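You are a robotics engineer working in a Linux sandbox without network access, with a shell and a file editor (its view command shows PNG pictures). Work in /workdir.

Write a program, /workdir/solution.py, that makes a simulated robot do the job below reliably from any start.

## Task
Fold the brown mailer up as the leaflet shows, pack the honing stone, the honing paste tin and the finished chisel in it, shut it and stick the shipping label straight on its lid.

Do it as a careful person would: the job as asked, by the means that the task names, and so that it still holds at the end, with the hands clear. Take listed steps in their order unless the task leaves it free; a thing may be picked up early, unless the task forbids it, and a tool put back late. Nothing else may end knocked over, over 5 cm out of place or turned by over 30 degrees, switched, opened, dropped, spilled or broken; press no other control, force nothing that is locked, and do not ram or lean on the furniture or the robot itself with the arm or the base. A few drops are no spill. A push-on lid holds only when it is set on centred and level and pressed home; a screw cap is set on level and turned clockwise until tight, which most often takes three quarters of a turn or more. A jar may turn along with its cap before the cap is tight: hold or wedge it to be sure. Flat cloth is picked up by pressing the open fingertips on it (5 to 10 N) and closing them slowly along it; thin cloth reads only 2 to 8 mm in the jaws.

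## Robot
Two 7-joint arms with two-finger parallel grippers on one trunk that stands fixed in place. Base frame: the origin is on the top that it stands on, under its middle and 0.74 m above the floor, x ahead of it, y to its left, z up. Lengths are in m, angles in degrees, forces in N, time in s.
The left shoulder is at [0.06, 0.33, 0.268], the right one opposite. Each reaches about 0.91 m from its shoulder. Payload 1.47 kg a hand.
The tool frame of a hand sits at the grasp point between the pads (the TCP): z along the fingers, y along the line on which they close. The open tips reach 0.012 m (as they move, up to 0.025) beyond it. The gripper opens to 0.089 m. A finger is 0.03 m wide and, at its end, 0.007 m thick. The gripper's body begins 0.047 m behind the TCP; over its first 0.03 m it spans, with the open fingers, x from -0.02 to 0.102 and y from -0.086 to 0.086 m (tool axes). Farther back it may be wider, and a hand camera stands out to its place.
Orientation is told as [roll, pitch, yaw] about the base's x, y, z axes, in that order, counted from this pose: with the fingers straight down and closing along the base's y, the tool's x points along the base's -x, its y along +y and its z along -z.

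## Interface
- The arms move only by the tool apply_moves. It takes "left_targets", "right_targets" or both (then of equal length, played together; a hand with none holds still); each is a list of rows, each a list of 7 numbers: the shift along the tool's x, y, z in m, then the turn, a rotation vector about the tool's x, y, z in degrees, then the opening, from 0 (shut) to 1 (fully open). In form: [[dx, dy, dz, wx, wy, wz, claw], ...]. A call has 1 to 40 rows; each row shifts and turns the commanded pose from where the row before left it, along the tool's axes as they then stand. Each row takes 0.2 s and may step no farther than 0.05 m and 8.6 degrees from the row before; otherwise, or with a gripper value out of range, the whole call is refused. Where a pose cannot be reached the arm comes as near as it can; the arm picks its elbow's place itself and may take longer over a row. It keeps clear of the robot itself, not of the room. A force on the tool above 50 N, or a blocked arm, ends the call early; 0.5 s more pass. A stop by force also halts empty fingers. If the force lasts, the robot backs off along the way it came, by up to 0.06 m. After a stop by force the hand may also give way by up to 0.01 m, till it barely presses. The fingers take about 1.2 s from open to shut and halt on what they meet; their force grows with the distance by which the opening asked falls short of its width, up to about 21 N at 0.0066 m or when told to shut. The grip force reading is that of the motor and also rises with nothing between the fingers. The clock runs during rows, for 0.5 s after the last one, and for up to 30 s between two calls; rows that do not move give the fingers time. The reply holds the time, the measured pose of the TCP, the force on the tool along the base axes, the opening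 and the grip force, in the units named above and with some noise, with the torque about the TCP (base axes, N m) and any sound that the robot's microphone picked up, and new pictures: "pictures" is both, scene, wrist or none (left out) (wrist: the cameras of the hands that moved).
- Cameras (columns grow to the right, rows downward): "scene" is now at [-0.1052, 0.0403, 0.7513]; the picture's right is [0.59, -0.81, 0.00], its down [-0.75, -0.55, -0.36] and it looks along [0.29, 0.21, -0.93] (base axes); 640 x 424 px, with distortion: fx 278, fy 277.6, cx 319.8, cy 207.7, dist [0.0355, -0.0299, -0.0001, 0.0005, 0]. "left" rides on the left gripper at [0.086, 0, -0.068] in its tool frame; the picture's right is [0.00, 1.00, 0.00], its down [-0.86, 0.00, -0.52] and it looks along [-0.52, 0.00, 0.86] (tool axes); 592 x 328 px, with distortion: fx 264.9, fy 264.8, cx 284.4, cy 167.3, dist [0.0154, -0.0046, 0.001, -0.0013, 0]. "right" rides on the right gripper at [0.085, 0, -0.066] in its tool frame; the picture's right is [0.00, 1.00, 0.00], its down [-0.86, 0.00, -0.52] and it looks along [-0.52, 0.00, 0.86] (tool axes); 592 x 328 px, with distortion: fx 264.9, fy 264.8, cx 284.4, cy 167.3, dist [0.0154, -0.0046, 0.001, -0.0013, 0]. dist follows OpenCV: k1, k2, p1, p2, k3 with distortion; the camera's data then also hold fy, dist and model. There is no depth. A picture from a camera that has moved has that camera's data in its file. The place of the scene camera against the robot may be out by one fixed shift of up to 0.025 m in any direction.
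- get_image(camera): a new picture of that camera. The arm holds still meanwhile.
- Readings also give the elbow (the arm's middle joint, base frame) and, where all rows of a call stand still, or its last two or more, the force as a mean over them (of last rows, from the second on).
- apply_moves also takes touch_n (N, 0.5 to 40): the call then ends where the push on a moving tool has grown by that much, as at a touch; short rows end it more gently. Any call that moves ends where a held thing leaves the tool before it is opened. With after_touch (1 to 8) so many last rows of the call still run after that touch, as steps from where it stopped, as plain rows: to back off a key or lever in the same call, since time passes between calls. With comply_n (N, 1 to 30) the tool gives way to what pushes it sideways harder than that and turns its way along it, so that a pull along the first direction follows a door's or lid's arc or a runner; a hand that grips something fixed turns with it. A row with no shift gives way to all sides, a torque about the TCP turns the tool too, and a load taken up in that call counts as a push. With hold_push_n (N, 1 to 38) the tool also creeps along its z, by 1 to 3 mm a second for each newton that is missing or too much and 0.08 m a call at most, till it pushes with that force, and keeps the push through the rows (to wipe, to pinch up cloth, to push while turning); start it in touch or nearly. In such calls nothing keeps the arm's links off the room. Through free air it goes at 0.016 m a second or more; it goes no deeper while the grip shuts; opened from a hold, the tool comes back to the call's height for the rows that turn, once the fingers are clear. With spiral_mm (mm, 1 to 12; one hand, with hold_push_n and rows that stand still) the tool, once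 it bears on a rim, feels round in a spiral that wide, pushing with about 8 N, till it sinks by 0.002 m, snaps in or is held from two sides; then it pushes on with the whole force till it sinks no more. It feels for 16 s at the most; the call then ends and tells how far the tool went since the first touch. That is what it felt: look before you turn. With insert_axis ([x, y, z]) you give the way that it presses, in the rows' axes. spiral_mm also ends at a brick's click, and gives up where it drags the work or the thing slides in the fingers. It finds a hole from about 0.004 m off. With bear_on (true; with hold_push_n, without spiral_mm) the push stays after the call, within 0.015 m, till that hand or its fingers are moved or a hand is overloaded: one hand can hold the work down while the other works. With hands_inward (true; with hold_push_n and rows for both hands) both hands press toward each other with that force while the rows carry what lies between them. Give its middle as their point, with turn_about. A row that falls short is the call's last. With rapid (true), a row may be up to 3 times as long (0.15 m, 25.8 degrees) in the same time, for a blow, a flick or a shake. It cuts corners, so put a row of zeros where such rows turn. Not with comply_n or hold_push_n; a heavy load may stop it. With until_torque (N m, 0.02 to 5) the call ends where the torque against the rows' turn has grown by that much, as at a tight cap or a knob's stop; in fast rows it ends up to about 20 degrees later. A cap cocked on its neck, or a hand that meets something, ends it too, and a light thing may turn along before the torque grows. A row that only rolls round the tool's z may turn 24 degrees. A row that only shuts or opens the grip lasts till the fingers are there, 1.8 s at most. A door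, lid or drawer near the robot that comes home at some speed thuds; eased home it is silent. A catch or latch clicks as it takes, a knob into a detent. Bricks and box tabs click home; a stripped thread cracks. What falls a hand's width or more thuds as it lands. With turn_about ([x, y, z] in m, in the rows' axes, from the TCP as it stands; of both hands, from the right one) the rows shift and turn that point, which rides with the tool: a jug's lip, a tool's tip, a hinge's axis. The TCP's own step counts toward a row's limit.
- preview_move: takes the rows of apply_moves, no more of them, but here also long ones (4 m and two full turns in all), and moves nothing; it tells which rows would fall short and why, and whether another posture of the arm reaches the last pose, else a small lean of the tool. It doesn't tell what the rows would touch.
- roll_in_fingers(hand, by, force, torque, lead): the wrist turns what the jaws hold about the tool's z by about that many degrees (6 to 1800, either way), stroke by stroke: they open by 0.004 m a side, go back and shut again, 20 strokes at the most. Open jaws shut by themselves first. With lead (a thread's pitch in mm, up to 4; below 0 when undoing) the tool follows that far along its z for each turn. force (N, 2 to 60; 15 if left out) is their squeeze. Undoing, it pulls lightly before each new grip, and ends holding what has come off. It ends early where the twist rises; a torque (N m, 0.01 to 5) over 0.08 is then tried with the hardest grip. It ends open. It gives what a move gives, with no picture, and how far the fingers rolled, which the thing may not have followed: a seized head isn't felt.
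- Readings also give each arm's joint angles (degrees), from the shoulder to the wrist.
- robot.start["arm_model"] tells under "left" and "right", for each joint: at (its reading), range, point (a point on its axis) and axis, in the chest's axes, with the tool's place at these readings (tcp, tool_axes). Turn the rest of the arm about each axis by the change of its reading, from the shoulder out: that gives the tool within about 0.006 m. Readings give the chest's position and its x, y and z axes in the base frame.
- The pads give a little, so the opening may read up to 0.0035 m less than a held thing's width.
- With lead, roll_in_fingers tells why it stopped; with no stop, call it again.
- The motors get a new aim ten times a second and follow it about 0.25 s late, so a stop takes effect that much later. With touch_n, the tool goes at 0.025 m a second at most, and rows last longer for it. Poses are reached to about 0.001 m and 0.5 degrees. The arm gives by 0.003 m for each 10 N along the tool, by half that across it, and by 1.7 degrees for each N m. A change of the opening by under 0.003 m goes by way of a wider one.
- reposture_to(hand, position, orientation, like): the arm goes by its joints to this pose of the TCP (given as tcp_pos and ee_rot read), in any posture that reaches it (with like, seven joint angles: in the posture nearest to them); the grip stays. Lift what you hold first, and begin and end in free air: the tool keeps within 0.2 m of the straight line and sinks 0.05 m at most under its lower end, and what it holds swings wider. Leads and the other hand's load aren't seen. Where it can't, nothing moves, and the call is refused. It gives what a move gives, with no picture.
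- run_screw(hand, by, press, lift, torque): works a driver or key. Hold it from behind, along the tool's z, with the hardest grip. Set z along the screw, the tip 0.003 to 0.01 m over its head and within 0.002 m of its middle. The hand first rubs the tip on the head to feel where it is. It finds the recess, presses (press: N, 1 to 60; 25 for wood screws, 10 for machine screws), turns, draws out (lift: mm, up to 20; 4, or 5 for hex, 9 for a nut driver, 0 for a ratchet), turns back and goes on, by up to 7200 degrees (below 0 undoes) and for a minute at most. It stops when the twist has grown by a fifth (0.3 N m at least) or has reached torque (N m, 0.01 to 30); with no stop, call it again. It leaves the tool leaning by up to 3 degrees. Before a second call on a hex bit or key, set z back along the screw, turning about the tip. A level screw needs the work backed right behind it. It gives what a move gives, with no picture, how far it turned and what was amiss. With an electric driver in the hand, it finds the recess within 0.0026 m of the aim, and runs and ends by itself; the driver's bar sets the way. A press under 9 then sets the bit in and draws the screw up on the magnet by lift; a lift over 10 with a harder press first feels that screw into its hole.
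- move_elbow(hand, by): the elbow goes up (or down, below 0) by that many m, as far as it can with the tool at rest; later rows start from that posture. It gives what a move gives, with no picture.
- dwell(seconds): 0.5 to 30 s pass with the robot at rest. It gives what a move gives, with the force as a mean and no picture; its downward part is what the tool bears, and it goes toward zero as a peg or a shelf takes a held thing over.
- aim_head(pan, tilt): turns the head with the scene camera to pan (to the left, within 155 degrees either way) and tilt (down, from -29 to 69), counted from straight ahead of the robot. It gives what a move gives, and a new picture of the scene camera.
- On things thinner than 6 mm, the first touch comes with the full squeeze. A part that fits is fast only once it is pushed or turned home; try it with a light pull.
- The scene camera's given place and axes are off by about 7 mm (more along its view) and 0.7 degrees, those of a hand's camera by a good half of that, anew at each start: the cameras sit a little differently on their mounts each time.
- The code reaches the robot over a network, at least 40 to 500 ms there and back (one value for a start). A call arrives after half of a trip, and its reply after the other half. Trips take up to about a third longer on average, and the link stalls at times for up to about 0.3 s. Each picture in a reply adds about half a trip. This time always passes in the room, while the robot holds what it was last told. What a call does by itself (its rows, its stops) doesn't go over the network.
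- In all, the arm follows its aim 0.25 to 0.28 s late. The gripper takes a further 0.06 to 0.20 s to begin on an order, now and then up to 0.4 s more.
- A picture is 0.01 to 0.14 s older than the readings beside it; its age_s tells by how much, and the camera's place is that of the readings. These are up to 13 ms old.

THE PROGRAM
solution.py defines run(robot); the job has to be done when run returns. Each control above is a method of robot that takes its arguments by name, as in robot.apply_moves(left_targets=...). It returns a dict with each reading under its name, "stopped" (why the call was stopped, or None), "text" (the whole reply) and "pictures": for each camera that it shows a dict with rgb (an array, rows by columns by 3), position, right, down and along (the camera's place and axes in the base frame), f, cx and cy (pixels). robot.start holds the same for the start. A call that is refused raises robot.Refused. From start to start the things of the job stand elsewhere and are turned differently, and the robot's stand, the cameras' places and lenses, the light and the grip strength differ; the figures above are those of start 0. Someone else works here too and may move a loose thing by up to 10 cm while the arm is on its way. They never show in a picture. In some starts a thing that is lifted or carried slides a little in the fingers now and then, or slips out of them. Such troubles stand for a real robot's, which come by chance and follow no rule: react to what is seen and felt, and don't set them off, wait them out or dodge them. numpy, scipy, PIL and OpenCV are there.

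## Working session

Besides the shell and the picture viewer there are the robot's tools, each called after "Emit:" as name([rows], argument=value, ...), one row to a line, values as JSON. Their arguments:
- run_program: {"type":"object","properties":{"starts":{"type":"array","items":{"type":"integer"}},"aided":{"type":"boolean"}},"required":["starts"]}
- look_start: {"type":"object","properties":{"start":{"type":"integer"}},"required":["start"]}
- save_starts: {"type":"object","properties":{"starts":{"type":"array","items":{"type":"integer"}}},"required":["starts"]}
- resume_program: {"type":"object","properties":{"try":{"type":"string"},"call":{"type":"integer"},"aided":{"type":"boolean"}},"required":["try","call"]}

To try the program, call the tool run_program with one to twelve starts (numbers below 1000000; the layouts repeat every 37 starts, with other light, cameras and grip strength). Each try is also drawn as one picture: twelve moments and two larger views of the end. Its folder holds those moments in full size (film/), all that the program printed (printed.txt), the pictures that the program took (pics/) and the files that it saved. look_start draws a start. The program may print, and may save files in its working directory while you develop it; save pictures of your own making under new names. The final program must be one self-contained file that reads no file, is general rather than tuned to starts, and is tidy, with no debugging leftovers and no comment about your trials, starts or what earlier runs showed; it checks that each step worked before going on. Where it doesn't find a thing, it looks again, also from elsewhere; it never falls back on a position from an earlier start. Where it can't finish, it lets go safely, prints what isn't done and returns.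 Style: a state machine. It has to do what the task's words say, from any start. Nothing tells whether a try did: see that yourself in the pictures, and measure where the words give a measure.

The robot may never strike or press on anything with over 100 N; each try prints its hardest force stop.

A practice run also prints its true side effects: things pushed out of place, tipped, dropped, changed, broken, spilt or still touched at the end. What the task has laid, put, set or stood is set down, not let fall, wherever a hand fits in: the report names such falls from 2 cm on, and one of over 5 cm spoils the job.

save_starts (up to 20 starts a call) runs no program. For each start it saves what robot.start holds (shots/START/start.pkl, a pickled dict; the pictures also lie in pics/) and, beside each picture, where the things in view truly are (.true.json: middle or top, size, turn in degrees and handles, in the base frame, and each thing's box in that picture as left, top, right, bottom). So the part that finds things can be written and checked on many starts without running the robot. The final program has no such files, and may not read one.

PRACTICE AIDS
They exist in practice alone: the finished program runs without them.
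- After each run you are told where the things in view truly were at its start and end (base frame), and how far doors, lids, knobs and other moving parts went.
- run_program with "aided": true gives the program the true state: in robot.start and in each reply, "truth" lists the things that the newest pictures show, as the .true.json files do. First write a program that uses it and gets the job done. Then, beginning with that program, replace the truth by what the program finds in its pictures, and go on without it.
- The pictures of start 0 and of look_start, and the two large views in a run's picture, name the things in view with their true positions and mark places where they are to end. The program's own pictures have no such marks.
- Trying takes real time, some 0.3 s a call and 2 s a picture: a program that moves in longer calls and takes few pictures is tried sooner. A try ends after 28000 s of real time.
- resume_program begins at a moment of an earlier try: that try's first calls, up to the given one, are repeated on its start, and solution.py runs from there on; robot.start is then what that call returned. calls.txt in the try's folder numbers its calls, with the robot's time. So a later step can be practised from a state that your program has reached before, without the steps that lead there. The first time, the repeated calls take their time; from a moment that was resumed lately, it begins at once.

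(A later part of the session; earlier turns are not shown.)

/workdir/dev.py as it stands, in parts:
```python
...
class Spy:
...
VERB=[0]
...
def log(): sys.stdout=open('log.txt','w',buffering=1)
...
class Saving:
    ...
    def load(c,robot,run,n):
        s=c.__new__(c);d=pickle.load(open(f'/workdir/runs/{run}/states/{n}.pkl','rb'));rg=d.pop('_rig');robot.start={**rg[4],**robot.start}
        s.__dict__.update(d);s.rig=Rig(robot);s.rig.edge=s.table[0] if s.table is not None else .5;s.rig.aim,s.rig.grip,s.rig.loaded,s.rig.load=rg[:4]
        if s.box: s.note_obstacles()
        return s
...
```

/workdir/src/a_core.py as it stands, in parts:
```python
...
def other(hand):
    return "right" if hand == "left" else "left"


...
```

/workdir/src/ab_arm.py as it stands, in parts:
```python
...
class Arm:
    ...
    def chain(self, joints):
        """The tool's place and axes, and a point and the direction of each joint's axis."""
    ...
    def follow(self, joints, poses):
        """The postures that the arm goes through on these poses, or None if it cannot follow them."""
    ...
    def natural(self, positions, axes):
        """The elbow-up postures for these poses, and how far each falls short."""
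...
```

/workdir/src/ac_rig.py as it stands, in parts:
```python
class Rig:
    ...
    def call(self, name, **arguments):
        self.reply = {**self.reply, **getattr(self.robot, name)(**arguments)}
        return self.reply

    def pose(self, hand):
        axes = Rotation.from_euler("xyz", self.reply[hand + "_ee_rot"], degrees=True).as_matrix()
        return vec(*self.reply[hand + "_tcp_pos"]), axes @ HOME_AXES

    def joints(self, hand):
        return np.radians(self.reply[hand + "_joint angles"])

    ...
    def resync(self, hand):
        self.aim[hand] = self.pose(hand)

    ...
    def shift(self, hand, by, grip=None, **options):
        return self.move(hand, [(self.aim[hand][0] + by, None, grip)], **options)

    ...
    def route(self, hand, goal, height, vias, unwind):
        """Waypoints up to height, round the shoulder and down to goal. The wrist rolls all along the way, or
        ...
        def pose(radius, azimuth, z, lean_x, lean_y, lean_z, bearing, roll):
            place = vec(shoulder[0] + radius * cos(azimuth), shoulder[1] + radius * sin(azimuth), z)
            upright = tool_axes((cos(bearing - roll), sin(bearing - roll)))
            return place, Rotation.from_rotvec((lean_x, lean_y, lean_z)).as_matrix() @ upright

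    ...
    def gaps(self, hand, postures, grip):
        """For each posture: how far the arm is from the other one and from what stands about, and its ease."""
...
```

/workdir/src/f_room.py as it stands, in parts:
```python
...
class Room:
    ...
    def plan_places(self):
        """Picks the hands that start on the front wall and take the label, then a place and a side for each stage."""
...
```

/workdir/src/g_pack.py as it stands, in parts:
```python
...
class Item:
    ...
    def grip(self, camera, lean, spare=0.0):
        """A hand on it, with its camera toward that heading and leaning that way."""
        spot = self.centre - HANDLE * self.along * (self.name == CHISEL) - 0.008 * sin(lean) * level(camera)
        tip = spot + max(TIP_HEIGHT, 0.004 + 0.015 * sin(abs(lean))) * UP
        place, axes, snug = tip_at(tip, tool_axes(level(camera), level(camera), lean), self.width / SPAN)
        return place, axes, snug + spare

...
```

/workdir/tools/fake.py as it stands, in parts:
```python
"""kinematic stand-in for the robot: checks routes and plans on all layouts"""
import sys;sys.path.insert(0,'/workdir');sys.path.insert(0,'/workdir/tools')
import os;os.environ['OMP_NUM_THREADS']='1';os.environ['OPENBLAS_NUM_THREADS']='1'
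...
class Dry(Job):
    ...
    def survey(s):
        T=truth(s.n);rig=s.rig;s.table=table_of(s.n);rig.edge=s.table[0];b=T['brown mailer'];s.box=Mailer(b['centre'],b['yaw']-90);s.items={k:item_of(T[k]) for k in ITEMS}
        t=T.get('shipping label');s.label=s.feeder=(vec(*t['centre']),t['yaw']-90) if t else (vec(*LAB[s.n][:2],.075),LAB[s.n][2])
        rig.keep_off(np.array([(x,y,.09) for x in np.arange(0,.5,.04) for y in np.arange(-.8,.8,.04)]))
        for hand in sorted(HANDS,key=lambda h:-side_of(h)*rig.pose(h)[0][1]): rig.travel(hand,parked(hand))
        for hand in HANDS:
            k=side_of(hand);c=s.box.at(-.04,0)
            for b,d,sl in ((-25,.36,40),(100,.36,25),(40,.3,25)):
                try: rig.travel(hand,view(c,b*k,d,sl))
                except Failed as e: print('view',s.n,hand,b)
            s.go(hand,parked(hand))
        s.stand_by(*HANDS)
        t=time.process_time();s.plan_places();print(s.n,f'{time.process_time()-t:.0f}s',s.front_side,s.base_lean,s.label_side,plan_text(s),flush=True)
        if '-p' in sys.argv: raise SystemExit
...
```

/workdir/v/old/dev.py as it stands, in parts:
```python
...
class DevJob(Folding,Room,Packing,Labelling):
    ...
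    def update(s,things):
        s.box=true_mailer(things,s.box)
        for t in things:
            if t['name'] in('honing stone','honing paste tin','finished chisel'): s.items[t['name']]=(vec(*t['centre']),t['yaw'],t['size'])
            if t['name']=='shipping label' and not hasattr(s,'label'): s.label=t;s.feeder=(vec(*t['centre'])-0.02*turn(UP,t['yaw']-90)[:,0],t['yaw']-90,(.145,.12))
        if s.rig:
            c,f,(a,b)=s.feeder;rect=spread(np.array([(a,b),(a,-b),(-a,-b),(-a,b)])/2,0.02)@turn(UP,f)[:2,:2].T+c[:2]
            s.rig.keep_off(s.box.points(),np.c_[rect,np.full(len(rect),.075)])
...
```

```bash
cd /workdir; cat > v/why.py <<'E'
import sys;sys.path.insert(0,'/workdir/tools')
from fake import *
import fake
def travel(s,hand,goal,**o):
    try: return OLD(s,hand,goal,**o)
    except NoWay:
        print('FAIL',hand,'from',s.aim[hand][0],np.degrees(s.joints(hand)).round(),'to',goal[0],goal[1][:,2],'nat',np.degrees(s.arms[hand].natural(goal[0][None],goal[1][None])[0][0]).round(),'other',s.aim[other(hand)][0])
        for top in (.1,.2,.28,.36):
          for unwind in (0,1):
            poses=s.route(hand,goal,top,(),unwind)
            if not poses: continue
            P=s.arms[hand].follow(s.joints(hand),poses)
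            if P is None: print('  ',top,unwind,'nofollow');continue
            g=np.minimum(*(s.gaps(hand,P,gr) for gr in (s.grip[hand],poses[-1][2])))
            print('  ',top,unwind,len(P),'start',g[0].round(3),'min',g.min(0).round(3),g.argmin(0),'end',g[-1].round(3),np.degrees(P[-1]).round())
        raise
OLD=Rig.travel;Rig.travel=travel
import multiprocessing as mp
with mp.Pool(2) as p: p.map(one,[int(a) for a in sys.argv[1:]],1)
E
python3 - <<'E'
import sys;sys.path.insert(0,'/workdir/tools')
from sub import sub
sub('tools/fake.py','''        t=time.process_time();s.plan_places();print(''','''        t=time.process_time();import hashlib;key='/tmp/plan_%d_%s.pkl'%(s.n,hashlib.md5((open('/workdir/src/f_room.py').read()+open('/workdir/src/c_paths.py').read()).encode()).hexdigest())
        if os.path.exists(key): s.__dict__.update(pickle.load(open(key,'rb')))
        else: s.plan_places();pickle.dump({k:getattr(s,k) for k in 'places costs zones feeder_tree label_side front_side base_lean'.split()},open(key,'wb'))
        if '-q' not in sys.argv: print(''')
E
python3 v/why.py 33 8 17 18 2>&1 | cut -c1-200
```

```text
8 24s 1 0 1 li(0.32,0.12,10,s1,0.30) wa(0.32,0.08,0,s-1,0.47) e(0.32,0.08,-20,s1,0.15) e(0.32,0.20,0,s-1,0.08) si(0.32,0.20,0,s1,0.14) w(0.27,0.24,-30,s1,0.30) w(0.27,-0.04,30,s-1,0.50) tu(0.27,-0.04,
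33 25s -1 0 1 li(0.39,-0.04,-30,s-1,0.17) wa(0.39,-0.04,-10,s1,0.08) e(0.39,-0.04,-10,s1,0.04) e(0.39,-0.04,10,s-1,0.08) si(0.39,-0.04,10,s-1,0.05) w(0.39,-0.04,-20,s1,0.20) w(0.39,-0.04,20,s-1,0.21) 
FAIL left from [0.4042 0.3033 0.2707] [-25. -18.  19. 126.  17.  83.  40.] to [ 0.2209 -0.1206  0.0771] [ 0.  0. -1.] nat [  70.   15.    0.  126.   -0.   40. -116.] other [0.4042 0.0367 0.2707]
   0.1 0 33 start [0.148 0.143 0.168] min [-0.049 -0.012  0.168] [21 30  0] end [0.024 0.    0.168] [  26.   21.   46.  125.  -22.   42. -100.]
   0.2 0 35 start [0.148 0.143 0.168] min [-0.052  0.     0.168] [20 34  0] end [0.026 0.    0.168] [  29.   20.   42.  125.  -20.   42. -101.]
   0.28 0 38 start [0.148 0.143 0.168] min [-0.053  0.     0.168] [21 37  0] end [0.027 0.    0.168] [  30.   19.   41.  125.  -19.   42. -102.]
   0.36 0 41 start [0.148 0.143 0.168] min [-0.059  0.     0.168] [18 40  0] end [0.027 0.    0.168] [  30.   19.   41.  125.  -19.   42. -102.]
FAIL right from [ 0.4282 -0.0533  0.2707] [ 66.  -2. -36. 113.  15.  72.  77.] to [ 0.2112 -0.0071  0.0644] [-0.      0.7314 -0.682 ] nat [ 58.  -7.   0. 164. 127.  29. -64.] other [0.3855 0.2392 0.04
   0.1 0 11 start [0.247 0.177 0.168] min [ 0.173  0.004 -0.028] [ 5 10  9] end [ 0.222  0.004 -0.023] [143. -60. -95. 175.  31. -39.  -3.]
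   0.2 0 14 start [0.247 0.177 0.168] min [ 0.187  0.004 -0.042] [ 5 13 11] end [ 0.222  0.004 -0.031] [ 143.  -50. -100.  176.   14.  -35.   13.]
   0.28 0 16 start [0.247 0.177 0.168] min [ 0.186  0.004 -0.043] [ 7 15 13] end [ 0.222  0.004 -0.032] [ 144.  -48. -101.  176.   10.  -35.   16.]
   0.36 0 19 start [0.247 0.177 0.168] min [ 0.18   0.004 -0.044] [ 9 18 16] end [ 0.222  0.004 -0.032] [ 144.  -47. -102.  176.    8.  -35.   18.]
trouble: no free way was found for the right hand
    8 ('fold_ears', -1) ['fold_ears:125', 'reach:48', 'go:38'] 
FAIL left from [0.4252 0.2493 0.2707] [ 16. -13. -10. 123.  11.  79.  55.] to [ 0.411  -0.218   0.0748] [ 0.  0. -1.] nat [57. 45.  0. 77.  0. 58. 57.] other [ 0.4252 -0.0173  0.2707]
   0.1 0 18 start [0.148 0.153 0.168] min [-0.066 -0.005  0.168] [11 17  0] end [-0.027 -0.005  0.168] [51. 45.  9. 77. -7. 58. 61.]
   0.2 0 19 start [0.148 0.153 0.168] min [-0.074 -0.005  0.168] [ 9 18  0] end [-0.028 -0.005  0.168] [50. 45. 10. 77. -9. 58. 62.]
   0.28 0 22 start [0.148 0.153 0.168] min [-0.084 -0.005  0.168] [14 21  0] end [-0.028 -0.005  0.168] [50. 45. 11. 77. -9. 58. 62.]
   0.36 0 nofollow
FAIL right from [ 0.4942 -0.1733  0.2707] [ 43.   2. -30. 107.  16.  78.  60.] to [0.1894 0.1284 0.0707] [-0. -0. -1.] nat [ 74.  15.   0. 127.  -0.  38.  -6.] other [0.4346 0.1555 0.0219]
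   0.1 0 20 start [0.321 0.174 0.168] min [ 0.054 -0.008  0.168] [14 17  0] end [ 0.071 -0.006  0.168] [ 73.  15.   1. 127.  -0.  38.  -5.]
   0.2 0 22 start [0.321 0.174 0.168] min [ 0.047 -0.006  0.168] [18 21  0] end [ 0.071 -0.006  0.168] [ 74.  15.   1. 127.  -0.  38.  -6.]
   0.28 0 25 start [0.321 0.174 0.168] min [ 0.036 -0.006  0.168] [20 24  0] end [ 0.071 -0.006  0.168] [ 74.  15.   0. 127.  -0.  38.  -6.]
   0.36 0 28 start [0.321 0.174 0.168] min [ 0.033 -0.006  0.168] [20 27  0] end [ 0.071 -0.006  0.168] [ 74.  15.   0. 127.  -0.  38.  -6.]
trouble: no free way was found for the right hand
    33 ('raise_back_wall',) ['raise_back_wall:109', 'reach:48', 'go:38'] 
17 28s 1 0 1 li(0.30,0.08,-20,s1,0.30) wa(0.32,0.08,0,s-1,0.45) e(0.32,0.08,-20,s1,0.14) e(0.32,0.16,10,s-1,0.09) si(0.32,0.08,0,s1,0.14) w(0.27,0.24,-30,s1,0.34) w(0.27,-0.04,30,s-1,0.50) tu(0.27,-0.
18 25s -1 0 1 li(0.37,-0.08,-10,s-1,0.18) wa(0.37,-0.08,0,s1,0.06) e(0.37,-0.12,-10,s1,0.08) e(0.37,-0.12,10,s-1,0.08) si(0.37,-0.12,0,s-1,0.06) w(0.37,-0.16,-10,s1,0.27) w(0.34,-0.24,20,s-1,0.26) tu(
FAIL left from [0.4042 0.1913 0.2707] [-18. -18.  27. 125.  22.  80.  54.] to [ 0.0737 -0.167   0.0771] [-0.2432  0.0885 -0.9659] nat [ 83.  22.   0. 115.  17.  52.  52.] other [ 0.4042 -0.0753  0.270
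   0.1 0 18 start [0.148 0.137 0.168] min [-0.006 -0.009  0.168] [ 6 16  0] end [ 0.002 -0.003  0.168] [ 35.  34.  53. 115. -16.  52.  76.]
   0.2 0 21 start [0.148 0.137 0.168] min [-0.039 -0.003  0.168] [17 20  0] end [ 0.002 -0.003  0.168] [ 35.  34.  53. 115. -16.  52.  76.]
   0.28 0 23 start [0.148 0.137 0.168] min [-0.048 -0.003  0.168] [17 22  0] end [ 0.002 -0.003  0.168] [ 35.  34.  53. 115. -17.  52.  76.]
   0.36 0 26 start [0.148 0.137 0.168] min [-0.048 -0.003  0.168] [20 25  0] end [ 0.002 -0.003  0.168] [ 34.  34.  54. 115. -17.  52.  76.]
FAIL left from [0.4042 0.1913 0.2707] [-18. -18.  27. 125.  22.  80.  54.] to [ 0.0737 -0.167   0.0771] [-0.2432  0.0885 -0.9659] nat [ 83.  22.   0. 115.  17.  52.  52.] other [ 0.3718 -0.5601  0.305
   0.1 0 18 start [0.421 0.137 0.168] min [-0.006 -0.009  0.168] [17 16  0] end [-0.006 -0.003  0.168] [ 35.  34.  53. 115. -16.  52.  76.]
   0.2 0 21 start [0.421 0.137 0.168] min [-0.029 -0.003  0.168] [16 20  0] end [-0.006 -0.003  0.168] [ 35.  34.  53. 115. -16.  52.  76.]
   0.28 0 23 start [0.421 0.137 0.168] min [-0.04  -0.003  0.168] [16 22  0] end [-0.006 -0.003  0.168] [ 35.  34.  53. 115. -17.  52.  76.]
   0.36 0 26 start [0.421 0.137 0.168] min [-0.03  -0.003  0.168] [20 25  0] end [-0.006 -0.003  0.168] [ 34.  34.  54. 115. -17.  52.  76.]
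trouble: no free way was found for the left hand
    18 ('shift_aside', 'finished chisel') ['shift_aside:130', 'take:98', 'reach:48'] 
FAIL left from [0.4042 0.2103 0.2707] [-19. -18.  26. 126.  21.  80.  52.] to [ 0.2319 -0.1913  0.0771] [ 0.  0. -1.] nat [  72.   26.    0.  109.   -0.   45. -104.] other [ 0.4042 -0.0563  0.2707]
   0.1 0 32 start [0.148 0.137 0.168] min [-0.039 -0.012  0.168] [21 30  0] end [ 0.001 -0.01   0.168] [ 29.  36.  48. 107. -34.  52. -82.]
   0.2 0 34 start [0.148 0.137 0.168] min [-0.048 -0.01   0.168] [15 33  0] end [ 0.002 -0.01   0.168] [ 31.  35.  47. 107. -33.  51. -83.]
   0.28 0 37 start [0.148 0.137 0.168] min [-0.05  -0.01   0.168] [30 36  0] end [ 0.003 -0.01   0.168] [ 31.  35.  46. 107. -32.  51. -83.]
   0.36 0 40 start [0.148 0.137 0.168] min [-0.053 -0.01   0.168] [18 39  0] end [ 0.002 -0.01   0.168] [ 31.  35.  46. 107. -32.  51. -83.]
FAIL right from [0.1636 0.085  0.0773] [ 74.   7.   2. 137.  -0.  37. -14.] to [ 0.4042 -0.0563  0.2707] [-0.1697  0.2172 -0.9613] nat [ 31.  -6.   0. 117.  17.  72.  77.] other [0.2598 0.137  0.0514]
   0.1 0 22 start [0.    0.047 0.166] min [-0.04   0.047  0.166] [7 0 0] end [0.116 0.179 0.168] [ 50.  -6. -18. 117.  15.  71.  78.]
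   0.2 0 24 start [0.    0.047 0.166] min [-0.049  0.047  0.166] [8 0 0] end [0.116 0.179 0.168] [ 48.  -6. -16. 117.  15.  71.  78.]
   0.28 0 26 start [0.    0.047 0.166] min [-0.014  0.047  0.166] [10  0  0] end [0.116 0.179 0.168] [ 47.  -6. -16. 117.  15.  71.  78.]
   0.36 0 29 start [0.    0.047 0.166] min [-0.032  0.047  0.166] [9 0 0] end [0.116 0.179 0.168] [ 47.  -6. -16. 117.  15.  71.  78.]
FAIL right from [0.1636 0.085  0.0773] [ 74.   7.   2. 137.  -0.  37. -14.] to [ 0.3718 -0.5601  0.3055] [-0.1105  0.0515 -0.9925] nat [-36. -12.   0. 116.  -1.  83. -10.] other [0.2598 0.137  0.0514]
   0.1 0 37 start [0.    0.047 0.166] min [-0.043  0.047  0.166] [7 0 0] end [0.342 0.168 0.168] [ 18. -18. -46. 115. -13.  85.   1.]
   0.2 0 39 start [0.    0.047 0.166] min [-0.043  0.047  0.166] [7 0 0] end [0.343 0.168 0.168] [ 19. -19. -47. 115. -14.  85.   2.]
   0.28 0 40 start [0.    0.047 0.166] min [-0.01   0.047  0.166] [9 0 0] end [0.344 0.167 0.168] [ 20. -19. -48. 115. -14.  85.   2.]
   0.36 0 43 start [0.    0.047 0.166] min [-0.029  0.047  0.166] [9 0 0] end [0.345 0.167 0.168] [ 22. -20. -49. 115. -15.  85.   3.]
trouble: no free way was found for the right hand
    17 ('raise_front_wall',) ['raise_front_wall:54', 'stand_by:33', 'go:38'] 
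```

```bash
cd /workdir; cat > solution.py <<'E'
import sys; sys.path.insert(0,'/workdir')
from dev import *
def run(robot):
    log();VERB[0]=1;rig=Rig(Spy(robot));h='left';a=rig.arms[h]
    print(np.degrees(a.limits).round(), np.degrees(rig.joints(h)).round(1), rig.pose('right')[0])
    def to(q):
        q=np.radians(q);p,R=(v[0] for v in a.chain(q[None])[:2]);t=rig.reply['time_s']
        try: r=rig.call('reposture_to',hand=h,position=[float(v) for v in p],orientation=[float(v) for v in Rotation.from_matrix(R@HOME_AXES.T).as_euler('xyz',degrees=True)],like=[float(v) for v in np.degrees(q)])
        except robot.Refused as e: print('refused',e);return
        print('   want',np.degrees(q),'got',np.degrees(rig.joints(h)),'dp',(rig.pose(h)[0]-p)*1e3,'dt',r['time_s']-t)
    q0=np.degrees(rig.joints(h))
    to([0,-10,0,120,0,70,0]);to([10,-10,0,120,0,70,0]);to([30,-10,0,120,0,70,0]);to([-30,-10,0,120,0,70,150]);to([-30,-10,0,120,0,70,-150]);to([-50,-10,40,120,0,70,0])
    to([-60,10,0,90,0,70,0]);to([40,10,0,90,0,70,0]);to([20,-20,0,140,40,40,100]);to([20,-20,0,140,-40,40,-100]);to([20,-20,0,140,-40,40,-98])
    rig.resync(h);rig.shift(h,vec(0,0,0.01))
E
```

```text
(no output)
```

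Emit:
run_program(starts=[33])

```text
start 33: the program ran to its end; ended at 36 s after 12 calls; force stops 0; side effects: none; picture: runs/066_start33/film.png
truly, at the start (base frame, m): brown mailer middle [0.321, 0.116, 0.002], turned 90.0 degrees; honing stone middle [0.418, -0.334, 0.009], turned -102.0 degrees; brown mailer inside top [0.317, 0.116, 0.003], turned 90.0 degrees; honing paste tin middle [0.411, -0.218, 0.009], turned -25.0 degrees; finished chisel middle [0.256, -0.209, 0.01], turned -154.0 degrees; shipping label middle [0.162, 0.565, 0.075], turned 71.0 degrees; brown mailer right front ear middle [0.412, 0.248, 0.002], turned to -0.0 degrees (shut 90.0, open 0.0); brown mailer right outer wall middle [0.321, 0.256, 0.002], turned to 0.0 degrees (shut 90.0, open 0.0); brown mailer right wall top middle [0.321, 0.29, 0.002], turned to 0.0 degrees (shut 90.0, open 0.0); brown mailer left inner wall middle [0.32, -0.094, 0.002], turned to 0.0 degrees (shut 90.0, open 0.0); brown mailer right inner wall middle [0.321, 0.325, 0.002], turned to 0.0 degrees (shut 90.0, open 0.0); brown mailer front wall middle [0.413, 0.115, 0.002], turned to 0.0 degrees (shut 90.0, open 0.0); brown mailer left wall top middle [0.32, -0.059, 0.002], turned to 0.0 degrees (shut 90.0, open 0.0); brown mailer left front ear middle [0.412, -0.017, 0.002], turned to -0.0 degrees (shut 90.0, open 0.0); brown mailer right back ear middle [0.229, 0.248, 0.002], turned to 0.0 degrees (shut 90.0, open 0.0); brown mailer left outer wall middle [0.32, -0.024, 0.002], turned to 0.0 degrees (shut 90.0, open 0.0)
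truly, at the end (base frame, m): brown mailer middle [0.321, 0.116, 0.002], turned 90.0 degrees; honing stone middle [0.418, -0.334, 0.009], turned -102.0 degrees; brown mailer inside top [0.317, 0.116, 0.003], turned 90.0 degrees; honing paste tin middle [0.411, -0.218, 0.009], turned -25.0 degrees; finished chisel middle [0.256, -0.209, 0.01], turned -154.0 degrees; shipping label middle [0.162, 0.565, 0.075], turned 71.0 degrees; brown mailer right front ear middle [0.412, 0.248, 0.002], turned to -0.0 degrees (shut 90.0, open 0.0); brown mailer left inner wall middle [0.32, -0.094, 0.002], turned to 0.0 degrees (shut 90.0, open 0.0); brown mailer front wall middle [0.413, 0.115, 0.002], turned to 0.0 degrees (shut 90.0, open 0.0); brown mailer left wall top middle [0.32, -0.059, 0.002], turned to 0.0 degrees (shut 90.0, open 0.0); brown mailer left front ear middle [0.412, -0.017, 0.002], turned to -0.0 degrees (shut 90.0, open 0.0); brown mailer left outer wall middle [0.32, -0.024, 0.002], turned to 0.0 degrees (shut 90.0, open 0.0); brown mailer right outer wall middle [0.321, 0.256, 0.002], turned to 0.0 degrees (shut 90.0, open 0.0); brown mailer right wall top middle [0.321, 0.29, 0.002], turned to 0.0 degrees (shut 90.0, open 0.0); brown mailer right inner wall middle [0.321, 0.325, 0.002], turned to 0.0 degrees (shut 90.0, open 0.0); brown mailer left back ear middle [0.229, -0.017, 0.002], turned to 0.0 degrees (shut 90.0, open 0.0)
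truly, parts that move: brown mailer right front ear turns from 90 (shut) to 0 (open) degrees: -0 at the start, -0 to -0 on the way, -0 at the end; brown mailer right outer wall turns from 90 (shut) to 0 (open) degrees: 0 at the start, 0 to 0 on the way, 0 at the end; brown mailer right wall top turns from 90 (shut) to 0 (open) degrees: 0 at the start, 0 to 0 on the way, 0 at the end; brown mailer left inner wall turns from 90 (shut) to 0 (open) degrees: 0 at the start, 0 to 0 on the way, 0 at the end; brown mailer right inner wall turns from 90 (shut) to 0 (open) degrees: 0 at the start, 0 to 0 on the way, 0 at the end; brown mailer front wall turns from 90 (shut) to 0 (open) degrees: 0 at the start, 0 to 0 on the way, 0 at the end; brown mailer left wall top turns from 90 (shut) to 0 (open) degrees: 0 at the start, 0 to 0 on the way, 0 at the end; brown mailer left front ear turns from 90 (shut) to 0 (open) degrees: -0 at the start, -0 to -0 on the way, -0 at the end
```

```bash
cd /workdir; d=runs/$(ls runs | tail -1); cut -c1-330 $d/log.txt; ls $d $d/film
```

```text
[[-175.  175.]
 [-116.  118.]
 [-175.  175.]
 [  -3.  181.]
 [-175.  175.]
 [ -95.  178.]
 [-175.  175.]] [  35.9  -27.5  -17.2  130.6   -8.1   75.9 -157.5] [ 0.4268 -0.1791  0.282 ]
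#1 4s to:8 reposture_to l[485.3 330.3 274.6] F=[0.4, -0.1, 0.5] w=88.8 T=[-0.06, -0.01, 0.0] q=[  2 -10  -1 120   0  70   0] 
   want [  0. -10.   0. 120.   0.  70.   0.] got [  1.5 -10.   -1.4 120.   -0.3  70.    0.3] dp [ 0.1981  0.2988 -0.0935] dt 3.9
#2 5s to:8 reposture_to l[478.3 255.4 274.7] F=[-0.9, 0.6, -0.5] w=88.8 T=[0.0, 0.0, -0.01] q=[  6 -10   4 120   0  70   0] 
   want [ 10. -10.   0. 120.   0.  70.   0.] got [  6.3 -10.1   3.6 120.1   0.5  69.9  -0.5] dp [-0.3424 -0.7656  0.0065] dt 1.0000000000000004
#3 6s to:8 reposture_to l[428.1 117.  274.3] F=[0.7, -0.4, 0.4] w=88.8 T=[0.0, 0.04, -0.01] q=[ 26 -10   4 120   0  70   0] 
   want [ 30. -10.   0. 120.   0.  70.   0.] got [ 26.3 -10.    3.6 120.    0.3  70.   -0.4] dp [-0.0363 -0.4001 -0.3935] dt 1.1999999999999993
#4 10s to:8 reposture_to l[427.9 543.  274.6] F=[-0.1, -0.5, -0.2] w=88.8 T=[0.01, 0.0, -0.02] q=[-26 -10  -4 120  -1  70 151] 
   want [-30. -10.   0. 120.   0.  70. 150.] got [-25.9 -10.1  -3.8 120.1  -0.8  69.8 150.8] dp [-0.2276  0.37   -0.0935] dt 3.700000000000001
#5 16s to:8 reposture_to l[428.2 542.8 274.7] F=[0.1, 0.6, -0.3] w=88.8 T=[0.03, 0.03, -0.03] q=[ -26  -10   -4  120   -1   70 -150] 
   want [ -30.  -10.    0.  120.    0.   70. -150.] got [ -25.7  -10.    -4.1  119.9   -0.6   70.1 -149.5] dp [0.0854 0.1775 0.0065] dt 6.699999999999999
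#6 20s to:8 reposture_to l[477.2 408.2 257.5] F=[-0.7, 0.1, 0.0] w=88.8 T=[0.01, 0.02, 0.03] q=[-49 -10  39 120   0  70   0] 
   want [-50. -10.  40. 120.   0.  70.   0.] got [-49.2 -10.2  39.1 120.3   0.1  69.7  -0.3] dp [-0.5986  0.0626 -0.1495] dt 3.6999999999999993
#7 23s to:8 reposture_to l[346.6 823.1 335.1] F=[-0.1, -0.8, -0.3] w=88.8 T=[0.03, -0.01, 0.01] q=[-60  10   0  90   0  70   0] 
   want [-60.  10.   0.  90.   0.  70.   0.] got [-59.6   9.8  -0.1  90.1  -0.3  70.    0.2] dp [ 1.16   -1.4337  0.5383] dt 2.400000000000002
#8 26s to:8 reposture_to l[497.9 -36.1 334.6] F=[0.7, 0.0, 0.2] w=88.8 T=[0.0, -0.01, -0.01] q=[37 10  3 90 -1 70  0] 
   want [40. 10.  0. 90.  0. 70.  0.] got [37.1  9.8  3.2 90.2 -0.6 69.8  0.3] dp [0.5629 0.9769 0.0383] dt 3.5
#9 30s to:8 reposture_to l[462.9 114.1 271.8] F=[-0.2, 0.0, 0.2] w=88.8 T=[0.05, -0.02, 0.0] q=[ 22 -20  -2 140  39  40 101] 
   want [ 20. -20.   0. 140.  40.  40. 100.] got [ 22.3 -19.9  -2.2 139.9  39.1  39.9 100.6] dp [ 0.2241 -0.6345  0.0781] dt 3.5
#10 34s to:8 reposture_to l[507.4 236.1 271.6] F=[-0.4, -0.2, 0.2] w=88.8 T=[-0.01, 0.01, 0.01] q=[  20  -20    0  140  -40   40 -100] 
   want [  20.  -20.    0.  140.  -40.   40. -100.] got [  20.1  -19.9   -0.2  139.9  -40.    39.9 -100.1] dp [ 0.5834  0.0277 -0.1302] dt 4.699999999999996
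#11 35s to:8 reposture_to l[507.4 236.  271.5] F=[0.2, 0.5, 0.7] w=88.8 T=[-0.02, -0.03, 0.0] q=[ 20 -20   0 140 -40  40 -98] 
   want [ 20. -20.   0. 140. -40.  40. -98.] got [ 19.9 -19.9   0.1 139.8 -39.7  40.1 -98.4] dp [ 0.5837 -0.072  -0.2299] dt 0.8000000000000043
#12 36s   l[507.  235.9 282.4] F=[0.2, 0.7, -0.6] w=88.8 T=[-0.01, 0.0, 0.0] q=[  20  -21    0  139  -38   42 -100] 
runs/066_start33:
calls.txt
film
film.png
log.txt
pics
printed.txt
rec.pkl
solution.py

runs/066_start33/film:
00_0s.png
01_6s.png
02_6s.png
03_16s.png
04_16s.png
05_23s.png
06_23s.png
07_30s.png
08_30s.png
09_35s.png
10_35s.png
11_36s.png
```

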